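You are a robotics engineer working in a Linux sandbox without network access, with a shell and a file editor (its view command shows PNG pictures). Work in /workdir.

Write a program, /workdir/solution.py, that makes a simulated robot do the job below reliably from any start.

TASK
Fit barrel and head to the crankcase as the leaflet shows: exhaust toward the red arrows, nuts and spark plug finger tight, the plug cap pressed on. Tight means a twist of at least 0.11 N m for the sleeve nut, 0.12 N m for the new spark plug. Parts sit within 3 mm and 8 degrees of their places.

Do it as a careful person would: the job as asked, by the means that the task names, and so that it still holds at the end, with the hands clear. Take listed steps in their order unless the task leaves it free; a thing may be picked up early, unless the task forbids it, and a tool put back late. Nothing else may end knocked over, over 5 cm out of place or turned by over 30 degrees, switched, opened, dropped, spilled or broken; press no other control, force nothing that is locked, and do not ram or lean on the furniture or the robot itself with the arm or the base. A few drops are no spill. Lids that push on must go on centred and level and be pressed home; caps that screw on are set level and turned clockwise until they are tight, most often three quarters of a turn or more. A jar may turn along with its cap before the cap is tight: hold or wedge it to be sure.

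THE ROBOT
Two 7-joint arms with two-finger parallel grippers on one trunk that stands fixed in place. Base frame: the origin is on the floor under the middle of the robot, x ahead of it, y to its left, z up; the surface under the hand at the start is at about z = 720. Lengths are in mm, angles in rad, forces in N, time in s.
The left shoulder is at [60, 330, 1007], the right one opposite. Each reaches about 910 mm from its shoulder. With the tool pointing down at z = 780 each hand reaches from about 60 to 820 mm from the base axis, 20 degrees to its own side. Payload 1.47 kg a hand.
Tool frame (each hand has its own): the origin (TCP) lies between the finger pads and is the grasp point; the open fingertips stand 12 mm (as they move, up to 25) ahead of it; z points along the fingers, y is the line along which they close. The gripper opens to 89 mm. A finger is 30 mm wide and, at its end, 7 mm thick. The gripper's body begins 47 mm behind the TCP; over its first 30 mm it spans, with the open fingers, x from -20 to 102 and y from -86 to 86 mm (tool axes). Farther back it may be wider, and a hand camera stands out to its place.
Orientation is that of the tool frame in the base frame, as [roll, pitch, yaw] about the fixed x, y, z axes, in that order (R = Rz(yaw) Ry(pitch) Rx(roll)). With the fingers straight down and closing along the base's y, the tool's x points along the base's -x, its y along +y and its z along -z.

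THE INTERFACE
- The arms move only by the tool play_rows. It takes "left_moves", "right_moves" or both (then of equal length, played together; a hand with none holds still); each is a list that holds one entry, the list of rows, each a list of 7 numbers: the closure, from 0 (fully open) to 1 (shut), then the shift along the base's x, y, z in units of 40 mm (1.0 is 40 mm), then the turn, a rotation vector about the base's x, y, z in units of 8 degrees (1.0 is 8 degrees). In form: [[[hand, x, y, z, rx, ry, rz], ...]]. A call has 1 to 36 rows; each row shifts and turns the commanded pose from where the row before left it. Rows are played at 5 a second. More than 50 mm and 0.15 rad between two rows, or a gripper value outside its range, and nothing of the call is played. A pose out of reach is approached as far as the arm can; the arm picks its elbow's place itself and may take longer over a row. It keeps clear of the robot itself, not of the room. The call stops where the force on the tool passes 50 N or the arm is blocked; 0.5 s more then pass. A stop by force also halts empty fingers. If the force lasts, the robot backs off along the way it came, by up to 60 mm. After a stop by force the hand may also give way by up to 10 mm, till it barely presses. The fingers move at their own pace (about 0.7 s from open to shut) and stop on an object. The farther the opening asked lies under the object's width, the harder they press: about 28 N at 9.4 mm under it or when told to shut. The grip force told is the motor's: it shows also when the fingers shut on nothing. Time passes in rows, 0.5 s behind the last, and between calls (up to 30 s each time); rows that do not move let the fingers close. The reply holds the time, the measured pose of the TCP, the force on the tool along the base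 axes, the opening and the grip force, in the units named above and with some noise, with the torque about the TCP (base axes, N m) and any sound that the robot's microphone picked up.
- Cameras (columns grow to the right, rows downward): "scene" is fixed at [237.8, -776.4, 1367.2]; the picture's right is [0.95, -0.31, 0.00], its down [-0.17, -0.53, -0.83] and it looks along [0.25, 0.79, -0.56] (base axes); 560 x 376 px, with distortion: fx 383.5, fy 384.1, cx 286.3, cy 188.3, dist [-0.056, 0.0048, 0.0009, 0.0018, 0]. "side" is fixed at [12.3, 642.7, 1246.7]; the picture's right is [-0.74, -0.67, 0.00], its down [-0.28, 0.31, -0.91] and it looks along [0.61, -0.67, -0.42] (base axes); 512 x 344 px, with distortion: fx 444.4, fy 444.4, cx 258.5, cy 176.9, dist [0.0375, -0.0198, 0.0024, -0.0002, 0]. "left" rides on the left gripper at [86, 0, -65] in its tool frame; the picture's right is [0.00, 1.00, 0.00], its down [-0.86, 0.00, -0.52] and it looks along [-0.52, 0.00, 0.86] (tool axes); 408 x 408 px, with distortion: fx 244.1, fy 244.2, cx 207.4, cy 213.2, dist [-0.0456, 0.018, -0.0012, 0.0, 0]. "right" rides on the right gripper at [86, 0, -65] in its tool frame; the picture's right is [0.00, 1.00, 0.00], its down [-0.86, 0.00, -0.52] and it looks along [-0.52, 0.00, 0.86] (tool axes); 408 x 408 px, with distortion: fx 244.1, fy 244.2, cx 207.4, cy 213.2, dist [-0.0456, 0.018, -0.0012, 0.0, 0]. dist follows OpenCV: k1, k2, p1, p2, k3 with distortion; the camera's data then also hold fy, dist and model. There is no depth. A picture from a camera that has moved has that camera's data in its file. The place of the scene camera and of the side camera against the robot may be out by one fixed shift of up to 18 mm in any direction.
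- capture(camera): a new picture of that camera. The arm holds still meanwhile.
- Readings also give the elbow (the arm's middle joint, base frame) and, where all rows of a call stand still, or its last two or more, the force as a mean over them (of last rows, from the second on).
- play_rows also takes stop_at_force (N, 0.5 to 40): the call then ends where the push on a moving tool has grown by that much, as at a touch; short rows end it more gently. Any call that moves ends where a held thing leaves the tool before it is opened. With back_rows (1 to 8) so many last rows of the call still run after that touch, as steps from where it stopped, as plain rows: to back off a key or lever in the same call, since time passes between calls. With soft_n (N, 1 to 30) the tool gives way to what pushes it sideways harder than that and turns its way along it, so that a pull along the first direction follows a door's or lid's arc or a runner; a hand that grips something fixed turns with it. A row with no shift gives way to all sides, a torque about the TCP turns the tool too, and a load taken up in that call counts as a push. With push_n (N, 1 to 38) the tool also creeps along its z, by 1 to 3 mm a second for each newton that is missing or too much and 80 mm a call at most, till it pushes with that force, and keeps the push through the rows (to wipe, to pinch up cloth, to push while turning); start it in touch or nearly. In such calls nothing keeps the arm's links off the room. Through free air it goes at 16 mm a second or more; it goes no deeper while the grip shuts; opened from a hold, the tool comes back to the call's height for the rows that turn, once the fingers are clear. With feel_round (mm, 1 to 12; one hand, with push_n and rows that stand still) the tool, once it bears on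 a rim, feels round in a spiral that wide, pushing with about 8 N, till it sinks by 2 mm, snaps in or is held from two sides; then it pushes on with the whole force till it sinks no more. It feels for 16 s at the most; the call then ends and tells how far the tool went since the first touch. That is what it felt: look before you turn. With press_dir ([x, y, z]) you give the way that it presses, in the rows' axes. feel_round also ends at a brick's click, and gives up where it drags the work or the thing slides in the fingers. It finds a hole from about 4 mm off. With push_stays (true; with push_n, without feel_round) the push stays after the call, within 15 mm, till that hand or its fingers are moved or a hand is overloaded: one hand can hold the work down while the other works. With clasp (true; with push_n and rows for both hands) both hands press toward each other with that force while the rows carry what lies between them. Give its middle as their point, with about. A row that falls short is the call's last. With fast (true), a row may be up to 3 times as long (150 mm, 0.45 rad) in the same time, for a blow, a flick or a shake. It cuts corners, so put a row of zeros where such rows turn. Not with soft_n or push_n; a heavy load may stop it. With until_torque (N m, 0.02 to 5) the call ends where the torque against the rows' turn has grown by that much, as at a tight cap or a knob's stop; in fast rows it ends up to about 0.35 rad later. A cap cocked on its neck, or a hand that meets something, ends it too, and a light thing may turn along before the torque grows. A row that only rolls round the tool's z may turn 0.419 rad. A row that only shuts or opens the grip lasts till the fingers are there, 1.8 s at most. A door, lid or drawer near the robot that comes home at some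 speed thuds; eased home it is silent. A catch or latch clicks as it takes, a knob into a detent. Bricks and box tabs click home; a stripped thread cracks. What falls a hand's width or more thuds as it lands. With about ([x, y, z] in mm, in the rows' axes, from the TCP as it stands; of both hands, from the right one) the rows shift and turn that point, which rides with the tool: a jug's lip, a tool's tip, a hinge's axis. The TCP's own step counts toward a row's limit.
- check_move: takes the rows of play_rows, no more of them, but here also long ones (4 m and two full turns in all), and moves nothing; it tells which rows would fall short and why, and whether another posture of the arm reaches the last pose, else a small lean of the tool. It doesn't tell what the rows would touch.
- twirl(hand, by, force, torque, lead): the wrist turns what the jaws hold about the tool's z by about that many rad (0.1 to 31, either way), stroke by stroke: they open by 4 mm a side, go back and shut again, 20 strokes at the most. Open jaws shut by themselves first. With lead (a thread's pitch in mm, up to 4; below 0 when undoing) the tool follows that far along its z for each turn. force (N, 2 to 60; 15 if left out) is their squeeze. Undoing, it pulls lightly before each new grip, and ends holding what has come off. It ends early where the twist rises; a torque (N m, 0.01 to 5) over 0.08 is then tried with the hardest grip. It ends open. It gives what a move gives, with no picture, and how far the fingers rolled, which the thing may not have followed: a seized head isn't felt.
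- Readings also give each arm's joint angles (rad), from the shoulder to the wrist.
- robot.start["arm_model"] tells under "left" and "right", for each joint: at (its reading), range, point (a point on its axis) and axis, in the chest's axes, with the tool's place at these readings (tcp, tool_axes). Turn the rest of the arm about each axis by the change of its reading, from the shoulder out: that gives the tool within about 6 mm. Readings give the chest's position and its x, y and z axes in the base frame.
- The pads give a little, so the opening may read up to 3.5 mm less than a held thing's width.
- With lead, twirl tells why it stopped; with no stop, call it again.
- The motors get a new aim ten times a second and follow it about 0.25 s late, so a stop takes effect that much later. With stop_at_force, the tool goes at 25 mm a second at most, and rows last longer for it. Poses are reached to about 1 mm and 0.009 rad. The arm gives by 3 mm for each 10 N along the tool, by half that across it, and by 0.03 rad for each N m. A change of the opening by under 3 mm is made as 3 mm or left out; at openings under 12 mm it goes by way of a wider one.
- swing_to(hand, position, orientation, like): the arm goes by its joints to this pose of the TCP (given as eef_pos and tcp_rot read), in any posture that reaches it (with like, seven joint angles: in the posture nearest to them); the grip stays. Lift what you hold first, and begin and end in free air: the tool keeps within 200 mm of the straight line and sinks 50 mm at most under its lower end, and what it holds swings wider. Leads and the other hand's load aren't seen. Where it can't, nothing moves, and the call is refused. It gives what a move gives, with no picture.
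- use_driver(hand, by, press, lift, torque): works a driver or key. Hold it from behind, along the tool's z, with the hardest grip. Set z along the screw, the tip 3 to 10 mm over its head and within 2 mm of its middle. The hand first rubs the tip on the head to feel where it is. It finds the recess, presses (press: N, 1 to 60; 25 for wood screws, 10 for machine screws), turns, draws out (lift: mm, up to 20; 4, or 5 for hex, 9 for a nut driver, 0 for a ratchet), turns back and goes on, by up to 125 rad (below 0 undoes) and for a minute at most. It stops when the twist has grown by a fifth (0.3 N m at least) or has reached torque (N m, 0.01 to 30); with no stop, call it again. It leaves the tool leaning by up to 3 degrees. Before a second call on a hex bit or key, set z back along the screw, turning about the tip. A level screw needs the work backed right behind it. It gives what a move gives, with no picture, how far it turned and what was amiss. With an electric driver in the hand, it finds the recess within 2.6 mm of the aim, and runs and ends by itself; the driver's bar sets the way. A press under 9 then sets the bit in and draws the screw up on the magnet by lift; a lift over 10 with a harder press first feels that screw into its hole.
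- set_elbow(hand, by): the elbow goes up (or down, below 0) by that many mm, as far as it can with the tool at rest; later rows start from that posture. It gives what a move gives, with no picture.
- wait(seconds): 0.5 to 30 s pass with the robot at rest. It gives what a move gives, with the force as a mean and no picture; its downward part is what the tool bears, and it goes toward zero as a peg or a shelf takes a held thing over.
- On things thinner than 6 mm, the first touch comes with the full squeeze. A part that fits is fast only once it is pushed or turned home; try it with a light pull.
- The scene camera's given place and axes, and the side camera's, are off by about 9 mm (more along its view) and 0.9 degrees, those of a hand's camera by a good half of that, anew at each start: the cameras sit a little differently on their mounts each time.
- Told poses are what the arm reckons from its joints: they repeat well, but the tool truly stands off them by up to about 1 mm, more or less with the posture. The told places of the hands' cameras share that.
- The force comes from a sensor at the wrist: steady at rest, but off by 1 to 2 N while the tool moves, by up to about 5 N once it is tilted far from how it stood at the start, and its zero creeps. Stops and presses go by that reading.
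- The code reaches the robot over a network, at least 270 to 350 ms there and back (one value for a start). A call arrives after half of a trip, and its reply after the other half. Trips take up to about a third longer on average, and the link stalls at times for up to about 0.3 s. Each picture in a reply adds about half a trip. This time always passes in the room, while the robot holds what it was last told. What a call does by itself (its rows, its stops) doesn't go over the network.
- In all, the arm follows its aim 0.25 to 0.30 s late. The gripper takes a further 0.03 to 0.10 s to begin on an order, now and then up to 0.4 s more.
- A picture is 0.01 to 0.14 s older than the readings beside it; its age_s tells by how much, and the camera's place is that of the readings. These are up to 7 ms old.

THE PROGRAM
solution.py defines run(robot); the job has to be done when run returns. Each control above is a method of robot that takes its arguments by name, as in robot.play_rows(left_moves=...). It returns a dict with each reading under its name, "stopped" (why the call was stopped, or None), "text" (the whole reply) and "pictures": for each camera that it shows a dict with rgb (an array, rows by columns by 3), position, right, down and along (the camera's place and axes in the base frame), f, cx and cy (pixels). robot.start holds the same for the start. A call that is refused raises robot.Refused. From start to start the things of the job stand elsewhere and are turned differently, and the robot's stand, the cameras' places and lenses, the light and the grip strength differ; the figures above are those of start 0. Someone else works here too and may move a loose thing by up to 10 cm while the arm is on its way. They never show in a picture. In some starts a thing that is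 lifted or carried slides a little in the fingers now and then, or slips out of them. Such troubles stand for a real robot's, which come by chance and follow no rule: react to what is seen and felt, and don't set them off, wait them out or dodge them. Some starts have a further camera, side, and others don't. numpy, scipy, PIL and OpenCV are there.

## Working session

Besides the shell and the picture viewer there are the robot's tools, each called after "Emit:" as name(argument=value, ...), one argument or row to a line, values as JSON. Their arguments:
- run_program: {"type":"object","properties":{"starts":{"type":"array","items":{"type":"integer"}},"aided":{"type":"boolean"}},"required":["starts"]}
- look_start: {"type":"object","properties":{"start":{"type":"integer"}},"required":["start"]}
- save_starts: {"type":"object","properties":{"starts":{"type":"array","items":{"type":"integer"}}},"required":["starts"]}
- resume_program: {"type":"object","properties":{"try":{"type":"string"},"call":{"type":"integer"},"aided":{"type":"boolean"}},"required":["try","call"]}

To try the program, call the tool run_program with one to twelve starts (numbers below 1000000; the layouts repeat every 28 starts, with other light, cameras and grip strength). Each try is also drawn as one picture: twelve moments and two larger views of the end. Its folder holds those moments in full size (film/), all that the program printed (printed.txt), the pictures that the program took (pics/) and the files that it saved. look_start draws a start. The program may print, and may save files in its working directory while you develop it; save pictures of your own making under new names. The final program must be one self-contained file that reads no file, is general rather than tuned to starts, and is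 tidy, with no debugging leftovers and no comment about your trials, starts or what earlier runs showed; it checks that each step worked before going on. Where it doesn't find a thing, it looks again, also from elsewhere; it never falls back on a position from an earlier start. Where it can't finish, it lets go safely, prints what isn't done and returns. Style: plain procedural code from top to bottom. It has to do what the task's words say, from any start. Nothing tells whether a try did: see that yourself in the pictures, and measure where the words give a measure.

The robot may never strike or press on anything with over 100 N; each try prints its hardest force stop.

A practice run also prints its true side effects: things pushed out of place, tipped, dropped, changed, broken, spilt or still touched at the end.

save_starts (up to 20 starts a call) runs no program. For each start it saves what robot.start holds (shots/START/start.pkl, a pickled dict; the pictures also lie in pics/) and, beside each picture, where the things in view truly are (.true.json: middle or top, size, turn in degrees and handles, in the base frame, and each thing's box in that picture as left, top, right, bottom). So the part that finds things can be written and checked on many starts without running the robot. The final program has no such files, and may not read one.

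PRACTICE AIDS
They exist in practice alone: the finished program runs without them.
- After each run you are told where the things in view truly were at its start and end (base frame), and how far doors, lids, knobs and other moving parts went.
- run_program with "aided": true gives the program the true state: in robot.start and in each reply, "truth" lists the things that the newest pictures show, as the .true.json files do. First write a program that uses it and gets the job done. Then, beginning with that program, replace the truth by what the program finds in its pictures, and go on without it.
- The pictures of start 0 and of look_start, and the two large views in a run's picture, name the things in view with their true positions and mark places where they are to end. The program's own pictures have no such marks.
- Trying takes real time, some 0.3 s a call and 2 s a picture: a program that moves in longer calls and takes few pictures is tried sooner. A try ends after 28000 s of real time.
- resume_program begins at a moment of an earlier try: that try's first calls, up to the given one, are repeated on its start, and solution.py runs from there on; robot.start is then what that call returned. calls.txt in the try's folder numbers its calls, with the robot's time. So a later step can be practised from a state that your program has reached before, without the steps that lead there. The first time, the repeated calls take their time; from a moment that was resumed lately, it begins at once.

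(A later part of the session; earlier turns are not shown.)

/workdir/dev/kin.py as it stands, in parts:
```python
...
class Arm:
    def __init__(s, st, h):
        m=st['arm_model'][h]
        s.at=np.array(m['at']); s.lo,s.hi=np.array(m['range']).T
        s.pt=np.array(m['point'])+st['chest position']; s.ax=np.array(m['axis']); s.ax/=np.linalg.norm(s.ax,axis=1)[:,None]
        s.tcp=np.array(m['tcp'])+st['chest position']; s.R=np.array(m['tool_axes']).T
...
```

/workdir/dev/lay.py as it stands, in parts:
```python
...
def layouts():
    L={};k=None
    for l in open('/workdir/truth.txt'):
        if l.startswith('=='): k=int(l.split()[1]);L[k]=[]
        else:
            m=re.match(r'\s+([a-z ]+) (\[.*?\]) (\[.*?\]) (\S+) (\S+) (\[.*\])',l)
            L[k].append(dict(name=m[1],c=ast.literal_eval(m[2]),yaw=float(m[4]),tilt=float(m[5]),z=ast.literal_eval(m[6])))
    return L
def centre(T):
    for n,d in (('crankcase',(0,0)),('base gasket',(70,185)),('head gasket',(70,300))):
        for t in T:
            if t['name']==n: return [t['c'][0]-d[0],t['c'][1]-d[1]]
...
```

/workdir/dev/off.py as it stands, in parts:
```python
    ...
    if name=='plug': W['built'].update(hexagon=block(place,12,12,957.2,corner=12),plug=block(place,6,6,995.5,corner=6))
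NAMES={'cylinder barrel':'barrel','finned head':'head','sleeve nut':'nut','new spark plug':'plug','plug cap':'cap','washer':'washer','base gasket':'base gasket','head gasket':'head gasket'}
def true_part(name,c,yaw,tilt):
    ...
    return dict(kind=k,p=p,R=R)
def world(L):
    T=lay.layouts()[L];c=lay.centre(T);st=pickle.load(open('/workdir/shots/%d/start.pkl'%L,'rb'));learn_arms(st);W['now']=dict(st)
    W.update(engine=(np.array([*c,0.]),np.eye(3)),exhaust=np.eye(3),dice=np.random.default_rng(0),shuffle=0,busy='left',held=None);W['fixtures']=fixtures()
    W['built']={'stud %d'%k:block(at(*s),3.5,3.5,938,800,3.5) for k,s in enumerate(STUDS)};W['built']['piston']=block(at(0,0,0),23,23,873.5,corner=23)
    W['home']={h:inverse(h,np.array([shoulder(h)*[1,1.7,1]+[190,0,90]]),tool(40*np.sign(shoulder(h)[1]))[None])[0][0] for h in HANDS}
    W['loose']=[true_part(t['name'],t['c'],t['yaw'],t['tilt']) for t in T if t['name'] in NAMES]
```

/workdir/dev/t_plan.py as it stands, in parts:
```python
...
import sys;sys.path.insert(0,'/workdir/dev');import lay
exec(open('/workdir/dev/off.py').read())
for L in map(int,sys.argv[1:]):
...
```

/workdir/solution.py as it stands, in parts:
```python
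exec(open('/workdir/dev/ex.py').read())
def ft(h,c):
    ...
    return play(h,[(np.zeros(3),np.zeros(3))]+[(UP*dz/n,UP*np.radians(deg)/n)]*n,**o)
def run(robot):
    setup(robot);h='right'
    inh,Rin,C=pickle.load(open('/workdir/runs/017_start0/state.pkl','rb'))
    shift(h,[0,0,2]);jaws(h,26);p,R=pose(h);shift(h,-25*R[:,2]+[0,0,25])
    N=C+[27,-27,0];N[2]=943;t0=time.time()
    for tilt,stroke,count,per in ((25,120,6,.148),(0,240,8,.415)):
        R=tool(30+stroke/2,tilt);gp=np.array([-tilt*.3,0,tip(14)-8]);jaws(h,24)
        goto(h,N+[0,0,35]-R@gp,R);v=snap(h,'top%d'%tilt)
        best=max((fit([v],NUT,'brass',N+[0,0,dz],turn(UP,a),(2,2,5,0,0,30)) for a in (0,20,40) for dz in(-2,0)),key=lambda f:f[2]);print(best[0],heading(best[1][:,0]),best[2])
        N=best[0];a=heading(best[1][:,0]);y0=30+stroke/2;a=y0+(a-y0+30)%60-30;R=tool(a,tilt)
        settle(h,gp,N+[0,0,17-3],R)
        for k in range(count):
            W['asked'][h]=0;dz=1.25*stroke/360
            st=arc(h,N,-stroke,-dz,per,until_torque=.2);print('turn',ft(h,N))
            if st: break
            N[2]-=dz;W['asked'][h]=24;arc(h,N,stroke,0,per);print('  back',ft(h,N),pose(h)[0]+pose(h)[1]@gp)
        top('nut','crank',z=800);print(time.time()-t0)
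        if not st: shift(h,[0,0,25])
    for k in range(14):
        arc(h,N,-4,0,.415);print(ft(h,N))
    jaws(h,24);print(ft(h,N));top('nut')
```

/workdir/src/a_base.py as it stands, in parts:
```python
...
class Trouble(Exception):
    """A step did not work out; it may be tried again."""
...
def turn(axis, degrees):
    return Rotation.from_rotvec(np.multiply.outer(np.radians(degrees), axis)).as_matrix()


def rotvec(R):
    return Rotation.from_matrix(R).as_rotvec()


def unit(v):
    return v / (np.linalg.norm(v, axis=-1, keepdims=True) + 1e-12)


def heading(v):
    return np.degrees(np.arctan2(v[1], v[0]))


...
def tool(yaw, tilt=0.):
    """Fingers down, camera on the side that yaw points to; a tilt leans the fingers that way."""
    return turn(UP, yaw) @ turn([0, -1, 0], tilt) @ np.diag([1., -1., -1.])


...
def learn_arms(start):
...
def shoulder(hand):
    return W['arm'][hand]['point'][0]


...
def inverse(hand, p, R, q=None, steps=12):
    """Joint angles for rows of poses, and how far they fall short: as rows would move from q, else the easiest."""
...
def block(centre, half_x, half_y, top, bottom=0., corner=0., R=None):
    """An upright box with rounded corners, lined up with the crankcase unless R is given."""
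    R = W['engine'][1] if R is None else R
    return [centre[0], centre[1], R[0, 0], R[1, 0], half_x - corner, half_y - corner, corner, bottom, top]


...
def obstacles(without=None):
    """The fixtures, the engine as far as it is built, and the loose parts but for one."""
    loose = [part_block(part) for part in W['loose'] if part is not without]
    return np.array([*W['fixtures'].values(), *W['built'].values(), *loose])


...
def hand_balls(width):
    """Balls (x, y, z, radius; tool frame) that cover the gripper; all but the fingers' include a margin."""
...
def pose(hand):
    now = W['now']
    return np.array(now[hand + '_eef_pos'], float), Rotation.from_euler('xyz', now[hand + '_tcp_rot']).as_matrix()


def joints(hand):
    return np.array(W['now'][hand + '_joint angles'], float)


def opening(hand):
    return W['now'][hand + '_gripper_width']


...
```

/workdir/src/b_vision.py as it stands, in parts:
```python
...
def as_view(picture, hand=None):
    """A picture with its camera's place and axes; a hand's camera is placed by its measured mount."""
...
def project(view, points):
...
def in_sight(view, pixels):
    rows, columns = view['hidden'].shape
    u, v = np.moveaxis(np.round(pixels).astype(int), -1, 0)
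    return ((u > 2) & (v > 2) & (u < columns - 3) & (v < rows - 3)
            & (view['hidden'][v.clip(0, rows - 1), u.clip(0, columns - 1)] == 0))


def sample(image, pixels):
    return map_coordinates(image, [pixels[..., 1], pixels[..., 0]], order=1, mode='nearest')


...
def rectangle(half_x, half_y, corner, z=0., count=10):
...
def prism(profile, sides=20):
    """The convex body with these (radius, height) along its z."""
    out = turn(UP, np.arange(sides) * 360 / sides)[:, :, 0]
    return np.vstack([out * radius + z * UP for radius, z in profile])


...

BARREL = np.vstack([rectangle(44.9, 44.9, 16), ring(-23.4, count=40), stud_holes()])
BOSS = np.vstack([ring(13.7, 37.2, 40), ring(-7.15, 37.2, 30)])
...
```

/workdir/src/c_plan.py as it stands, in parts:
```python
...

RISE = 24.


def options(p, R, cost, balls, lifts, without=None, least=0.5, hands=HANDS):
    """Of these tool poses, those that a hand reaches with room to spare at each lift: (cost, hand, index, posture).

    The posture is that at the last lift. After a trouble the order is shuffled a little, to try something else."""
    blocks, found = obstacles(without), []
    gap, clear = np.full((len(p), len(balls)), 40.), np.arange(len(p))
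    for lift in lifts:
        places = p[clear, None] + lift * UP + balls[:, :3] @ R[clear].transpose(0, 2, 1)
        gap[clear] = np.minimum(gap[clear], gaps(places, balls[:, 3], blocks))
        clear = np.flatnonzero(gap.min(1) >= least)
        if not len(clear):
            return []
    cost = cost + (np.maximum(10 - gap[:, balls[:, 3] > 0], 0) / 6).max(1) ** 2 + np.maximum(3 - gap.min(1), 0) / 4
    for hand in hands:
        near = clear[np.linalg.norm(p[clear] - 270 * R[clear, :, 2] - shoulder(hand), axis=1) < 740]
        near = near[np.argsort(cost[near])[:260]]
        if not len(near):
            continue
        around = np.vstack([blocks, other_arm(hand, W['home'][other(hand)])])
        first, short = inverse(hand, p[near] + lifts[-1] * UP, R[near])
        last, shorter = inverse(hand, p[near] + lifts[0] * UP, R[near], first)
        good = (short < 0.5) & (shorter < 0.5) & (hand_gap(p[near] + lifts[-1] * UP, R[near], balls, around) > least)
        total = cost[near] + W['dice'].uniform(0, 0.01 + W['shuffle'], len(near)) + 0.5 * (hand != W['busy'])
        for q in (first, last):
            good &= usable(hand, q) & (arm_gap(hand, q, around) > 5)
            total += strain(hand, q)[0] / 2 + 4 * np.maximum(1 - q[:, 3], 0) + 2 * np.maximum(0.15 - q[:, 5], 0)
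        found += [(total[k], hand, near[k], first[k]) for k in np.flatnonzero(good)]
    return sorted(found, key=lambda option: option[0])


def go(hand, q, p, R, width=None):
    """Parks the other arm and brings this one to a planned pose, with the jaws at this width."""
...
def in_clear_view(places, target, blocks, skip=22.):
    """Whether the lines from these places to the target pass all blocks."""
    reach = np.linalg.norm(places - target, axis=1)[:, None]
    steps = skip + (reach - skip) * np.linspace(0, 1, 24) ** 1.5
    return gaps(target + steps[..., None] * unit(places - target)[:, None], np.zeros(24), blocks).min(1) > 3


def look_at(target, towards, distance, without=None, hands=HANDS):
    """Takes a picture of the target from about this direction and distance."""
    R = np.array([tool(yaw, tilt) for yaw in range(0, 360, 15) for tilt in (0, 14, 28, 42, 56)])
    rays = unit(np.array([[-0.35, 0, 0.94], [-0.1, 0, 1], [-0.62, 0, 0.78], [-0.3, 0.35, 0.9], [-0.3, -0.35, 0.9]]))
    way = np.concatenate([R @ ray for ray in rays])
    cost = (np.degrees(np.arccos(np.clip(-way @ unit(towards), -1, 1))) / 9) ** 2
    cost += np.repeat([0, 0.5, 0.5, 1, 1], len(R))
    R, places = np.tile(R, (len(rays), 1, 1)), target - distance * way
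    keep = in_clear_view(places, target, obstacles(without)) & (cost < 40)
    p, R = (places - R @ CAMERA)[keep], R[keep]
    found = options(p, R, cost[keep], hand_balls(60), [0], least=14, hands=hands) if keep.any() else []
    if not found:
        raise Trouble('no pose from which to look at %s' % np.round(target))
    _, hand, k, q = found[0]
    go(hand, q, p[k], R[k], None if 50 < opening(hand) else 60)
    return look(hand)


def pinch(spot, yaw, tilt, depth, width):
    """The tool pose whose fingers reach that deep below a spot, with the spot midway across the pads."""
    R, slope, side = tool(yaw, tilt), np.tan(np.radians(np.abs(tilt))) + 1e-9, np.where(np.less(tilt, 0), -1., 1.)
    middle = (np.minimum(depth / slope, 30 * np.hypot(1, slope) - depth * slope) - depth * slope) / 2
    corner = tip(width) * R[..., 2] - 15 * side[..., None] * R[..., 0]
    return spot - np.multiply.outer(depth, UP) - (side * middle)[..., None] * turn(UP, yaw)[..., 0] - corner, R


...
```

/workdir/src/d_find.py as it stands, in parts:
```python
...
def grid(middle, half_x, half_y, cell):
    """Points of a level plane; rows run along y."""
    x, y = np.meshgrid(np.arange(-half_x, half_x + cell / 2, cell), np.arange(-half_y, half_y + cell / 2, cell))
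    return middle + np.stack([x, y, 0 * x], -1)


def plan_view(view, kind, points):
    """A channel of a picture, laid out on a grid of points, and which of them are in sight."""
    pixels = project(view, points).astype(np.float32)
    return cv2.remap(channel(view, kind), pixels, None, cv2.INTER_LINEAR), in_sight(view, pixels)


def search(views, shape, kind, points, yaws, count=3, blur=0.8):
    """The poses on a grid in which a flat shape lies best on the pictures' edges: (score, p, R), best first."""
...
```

```bash
cd /workdir; python - <<'E'
s=open('/workdir/src/c_plan.py').read()
a=s.index("def look_at(");b=s.index("def pinch(")
s=s[:a]+'''def look_at(target, towards, distance, without=None, hands=HANDS, rays=SIGHT):
    """Takes a picture of the target from about this direction and distance, along one of these rays (tool frame)."""
    R = np.array([tool(yaw, tilt) for yaw in range(0, 360, 15) for tilt in (0, 14, 28, 42, 56)])
    way = np.concatenate([R @ ray for ray in unit(np.array(rays))])
    cost = (np.degrees(np.arccos(np.clip(-way @ unit(np.array(towards)), -1, 1))) / 9) ** 2
    cost += np.repeat(np.arange(len(rays)) / 4, len(R))
    R, places = np.tile(R, (len(rays), 1, 1)), target - distance * way
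    keep = in_clear_view(places, target, obstacles(without)) & (cost < 40)
    p, R = (places - R @ CAMERA)[keep], R[keep]
    found = options(p, R, cost[keep], hand_balls(OPEN), [0], least=14, hands=hands, near=True) if keep.any() else []
    if not found:
        raise Trouble('no pose from which to look at %s' % np.round(target))
    _, hand, k, q = found[0]
    go(hand, q, p[k], R[k], OPEN)
    return look(hand)


'''+s[b:]
s=s.replace("RISE = 24.\n","RISE = 24.\nSIGHT = [(-0.35, 0, 0.94), (-0.1, 0, 1), (-0.62, 0, 0.78), (-0.3, 0.35, 0.9), (-0.3, -0.35, 0.9)]\n")
s=s.replace("def options(p, R, cost, balls, lifts, without=None, least=0.5, hands=HANDS):","def options(p, R, cost, balls, lifts, without=None, least=0.5, hands=HANDS, near=False):")
s=s.replace('''        near = clear[np.linalg.norm(p[clear] - 270 * R[clear, :, 2] - shoulder(hand), axis=1) < 740]
        near = near[np.argsort(cost[near])[:260]]
        if not len(near):''','''        some = clear[np.linalg.norm(p[clear] - 270 * R[clear, :, 2] - shoulder(hand), axis=1) < 740]
        some = some[np.argsort(cost[some])[:260]]
        if not len(some):''')
for x in ("p[near]","R[near]","cost[near]","len(near)","near[k]"): s=s.replace(x,x.replace('near','some'))
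s=s.replace("        for q in (first, last):\n","        total += near * np.abs(first - joints(hand)).max(1) / 3\n        for q in (first, last):\n")
open('/workdir/src/c_plan.py','w').write(s)
s=open('/workdir/src/b_vision.py').read()
s=s.replace("BARREL = np.vstack(","PLATE_EDGE = rectangle(75, 90, 0, count=25)\nPLATE_BODY = [np.array([(x, y, z) for x in (-75., 75.) for y in (-90, 90) for z in (-8, 0)])]\nSTUD_TIPS = [prism([(4, -24), (4, -1), (3, 0)]) + stud for stud in STUDS]\nBARREL = np.vstack(")
open('/workdir/src/b_vision.py','w').write(s)
E
cat >> src/d_find.py <<'E'


def place_engine(p, R):
    W['engine'] = (np.array([p[0], p[1], 0.]), R)
    W['fixtures'] = fixtures()
    W['built'].update({'stud %d' % k: block(at(*stud), 4, 4, STUD_TOP, DECK, 4) for k, stud in enumerate(STUDS)},
                      piston=block(at(0, 0, 0), 23, 23, 873.5, corner=23))


def spot_engine():
    """Finds the crankcase's green plate roughly; if the first pictures leave a doubt, takes more from high up."""
    views = [as_view(picture, name if name in HANDS else None) for name, picture in W['now']['pictures'].items()]
    room = grid(np.array([550., 50., PLATE]), 400, 600, 4)
    for hand, x, y in ((None, 0, 0), ('left', 330, 200), ('right', 330, -200), ('left', 400, 0), ('right', 400, 0)):
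        if hand:
            p, R = np.array([x, y, 1060.]), tool(180 - y / 8)
            go(hand, inverse(hand, p[None], R[None])[0][0], p, R)
            views += [look(hand), look('scene')]
        best, second = search(views, PLATE_EDGE, 'green', room, [-6, 0, 6], 2, 3.5)
        if best[0] > second[0] + 0.12:
            return best[1:]
    raise Trouble('the crankcase was not found')


def calibrate(hand):
    """Measures how the hand's camera sits, by the fingers against the board, and the board's colour in its pictures."""
    side, found = np.sign(shoulder(hand)[1]), []
    spots = [at(-30, y, BOARD) for y in (-270, -200, -130, 130 * side, 250 * side, -300)]
    for spot in sorted(spots, key=lambda spot: np.linalg.norm(spot - shoulder(hand)) > 780):
        try:
            view = look_at(spot, UP, 235, hands=[hand], rays=[(-0.75, 0, 0.66)])
        except Trouble:
            continue
        pixels = project(view, grid(at(-30, 0, BOARD), 140, 360, 8))
        colours = np.array([sample(view['rgb'][..., k], pixels[in_sight(view, pixels)]) for k in range(3)]).T
        W['wood'][hand] = np.float32(np.median(colours / colours.mean(1, keepdims=True).clip(1), 0))
        found.append(mount_from_fingers(view))
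        if sum(max(score - 0.75, 0) for _, _, score in found) > 0.25:
            break
    if not found or max(score for _, _, score in found) < 0.6:
        raise Trouble('the %s camera could not be measured' % hand)
    places, axes, scores = map(np.array, zip(*found))
    W['mount'][hand] = (np.average(places, 0, scores ** 20), Rotation.from_matrix(axes).mean(scores ** 20).as_matrix())


def find_engine():
    """Finds the crankcase, and the side of it that the red arrows mark; returns the pictures taken of it."""
    place_engine(*spot_engine())
    W['fixtures'].update(unseen=block(at(-30, 0, 0), 190, 420, 825), unsure=block(at(0, 0, 0), 60, 60, 950))
    for hand in HANDS:
        calibrate(hand)
    views = []
    for towards in ((-0.4, 0, 1), (0, 0.5, 1), (0, -0.5, 1), (0.3, 0, 1)):
        W['fixtures'].pop('unsure', None)
        views.append(look_at(at(0, 0, STUD_TOP + 5), towards, 160))
        _, p, R = search(views, PLATE_EDGE, 'green', grid(at(0, 0, PLATE), 150, 160, 2), range(-12, 13, 3), 1)[0]
        p, R, score = fit(views, PLATE_BODY, 'green', p, R)
        sides = [np.percentile([plan_view(view, 'red', grid(np.zeros(3), 12, 65, 2) @ side.T + p - 62 * side[:, 0])[0]
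                                for view in views], 98.5) for side in R @ turn(UP, [0, 90, 180, 270])]
        if score > 0.55 and max(sides) > 20 + 2 * np.median(sides).clip(0):
            place_engine(p, R)
            W['exhaust'] = R @ turn(UP, 90 * np.argmax(sides))
            return views
    raise Trouble('the plate with the red arrows was not found')
E
cat > src/y_main.py <<'E'


def begin(robot):
    W.clear()
    W.update(robot=robot, now=robot.start, dice=np.random.default_rng(0), shuffle=0., busy=None, held=None, loose=[],
             built={}, mount={}, wood={}, asked=dict.fromkeys(HANDS, OPEN),
             fixtures={'bench': block([0, 0], 2000, 2000, 950, R=np.eye(3)),
                       'beyond': block([1100, 0], 500, 2000, 1200, R=np.eye(3))})
    learn_arms(robot.start)
    W['home'] = {hand: inverse(hand, shoulder(hand)[None] * [1, 1.7, 1] + [190, 0, 90],
                               tool(40 * np.sign(shoulder(hand)[1]))[None])[0][0] for hand in HANDS}
E
cat > dev/wrap.py <<'E'


# ======================================================== development logging
import pickle, sys, time, traceback, os
np.set_printoptions(precision=1, suppress=True, linewidth=200)
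LOG = dict(views=[], calls=0, t0=time.process_time())
def log(*a):
    with open('log.txt', 'a') as f:
        print('%4d %6.1f' % (LOG['calls'], W['now'].get('clock', 0)), *[('%.2f' % x if isinstance(x, (float, np.floating)) else x) for x in a], file=f)
def where(n=3):
    return '<'.join(f.name for f in reversed(traceback.extract_stack()[:-2]) if f.name not in ('call', '_call', 'play', 'move', 'must_move', 'wrapped', '<listcomp>', '<lambda>', '<genexpr>'))[:70].split('<run')[0]
def state():
    return {k: v for k, v in W.items() if k not in ('robot', 'now')}
_look = look
def look(camera):
    v = _look(camera); LOG['calls'] += 1
    LOG['views'].append(dict({k: x for k, x in v.items() if k not in ('rgb', 'hidden')}, call=LOG['calls'], camera=camera, where=where(),
                             held=pickle.loads(pickle.dumps(W['held'])), engine=W.get('engine')))
    v['call'] = LOG['calls']
    pickle.dump(dict(views=LOG['views'], mount=W['mount'], wood=W['wood']), open('views.pkl', 'wb'))
    log('look', camera, where())
    return v
_call = call
def call(name, **k):
    LOG['calls'] += 1
    try:
        s = _call(name, **k)
    except Trouble as e:
        log('REFUSED', str(e)[:200]); raise
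    h = k.get('hand') or ('left' if 'left_moves' in k else 'right'); r = W['now']
    extra = [l for l in r['text'].split('\n') if l.lower().startswith(('sound', 'heard', 'micro'))]
    log('.', name[:5], h[0], pose(h)[0], 'F', np.array(r[h + '_contact_force']), 'w', opening(h), r[h + '_grip_force'], where(), (s or '')[:90], *extra)
    if 'sound' in r or extra: log('SOUND', r.get('sound'), extra)
    return s
_fit = fit
def fit(views, shape, kind, p, R, *a, **k):
    out = _fit(views, shape, kind, p, R, *a, **k)
    if 'mount_from' not in where() and not LOG.get('quiet'):
        log('fit', kind, len(views), out[0], 'moved', out[0] - p, np.degrees(rotvec(out[1] @ R.T)), 'score', float(out[2]), where())
    return out
_mff = mount_from_fingers
def mount_from_fingers(v):
    out = _mff(v); log('mount', out[0], float(out[2])); return out
def Trouble_init(self, *a):
    Exception.__init__(self, *a); log('TROUBLE', *a, where())
Trouble.__init__ = Trouble_init
def checkpoint(name):
    os.makedirs('cp', exist_ok=True); pickle.dump(state(), open('cp/%03d.pkl' % LOG['calls'], 'wb')); log('CHECKPOINT', name, 'cpu %.0f' % (time.process_time() - LOG['t0']))
E
cat > dev/build.py <<'E'
import sys,glob
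s=''.join(open(f).read() for f in sorted(glob.glob('/workdir/src/[a-z]_*.py')))
for f in sys.argv[1:]: s+='\n'+open('/workdir/dev/%s.py'%f).read()
compile(s,'solution.py','exec');open('/workdir/solution.py','w').write(s);print(len(s.split('\n')),'lines')
E
python - <<'E'
import sys;sys.path.insert(0,'/workdir/dev');import lay
L=lay.layouts()
tab={k:(lay.centre(T),[(t['name'],t['c'],t['yaw'],t['tilt']) for t in T if t['name'] in('cylinder barrel','finned head','sleeve nut','new spark plug','plug cap')]) for k,T in L.items()}
open('/workdir/dev/x_survey.py','w').write('TAB=%r\n'%tab+open('/workdir/dev/off.py').read().split('def world')[0]+'''
def run(robot):
    begin(robot);t=robot.start['truth'];t=t['things'] if isinstance(t,dict) else t
    key=[a for a in t if a['name'] in('cylinder barrel','finned head','sleeve nut','plug cap')]
    L=min(TAB,key=lambda k:sum(min(np.linalg.norm(np.subtract(a['centre'],b[1])) for b in TAB[k][1]) for a in key))
    views=find_engine();print(L,W['engine'][0][:2]-TAB[L][0],heading(W['engine'][1][:,0]),heading(W['exhaust'][:,0]),[round(v,2) for v in W['wood']['left']],W['now']['clock'])
    W['fixtures'].update(unseen=block(at(-30,200,0),190,220,825))
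    for x,y,z in ((-30,270,830),(125,70,745),(125,-70,745),(-30,-270,745),(-120,-30,745)):
        try: look_at(at(x,y,z),UP,1060-z)
        except Trouble as e: print(e)
    del W['fixtures']['unseen']
    W['loose']=[true_part(*b) for b in TAB[L][1]];n=0
    for part in sorted(W['loose'],key=lambda p:p['p'][1]):
        try:
            if part['kind']=='nut':
                n+=1
                if n%2: continue
                for s in (1,-1): look_at(part['p'],UP+s*0.9*part['R'][:,2],150,part)
            else: look_at(part['p']+(20*UP if part['kind']=='head' else 0),UP,190,part)
        except Trouble as e: print(e)
    print(W['now']['clock'],time.process_time()-LOG['t0'])
''')
E
python dev/build.py wrap x_survey
```

```text
1146 lines
```

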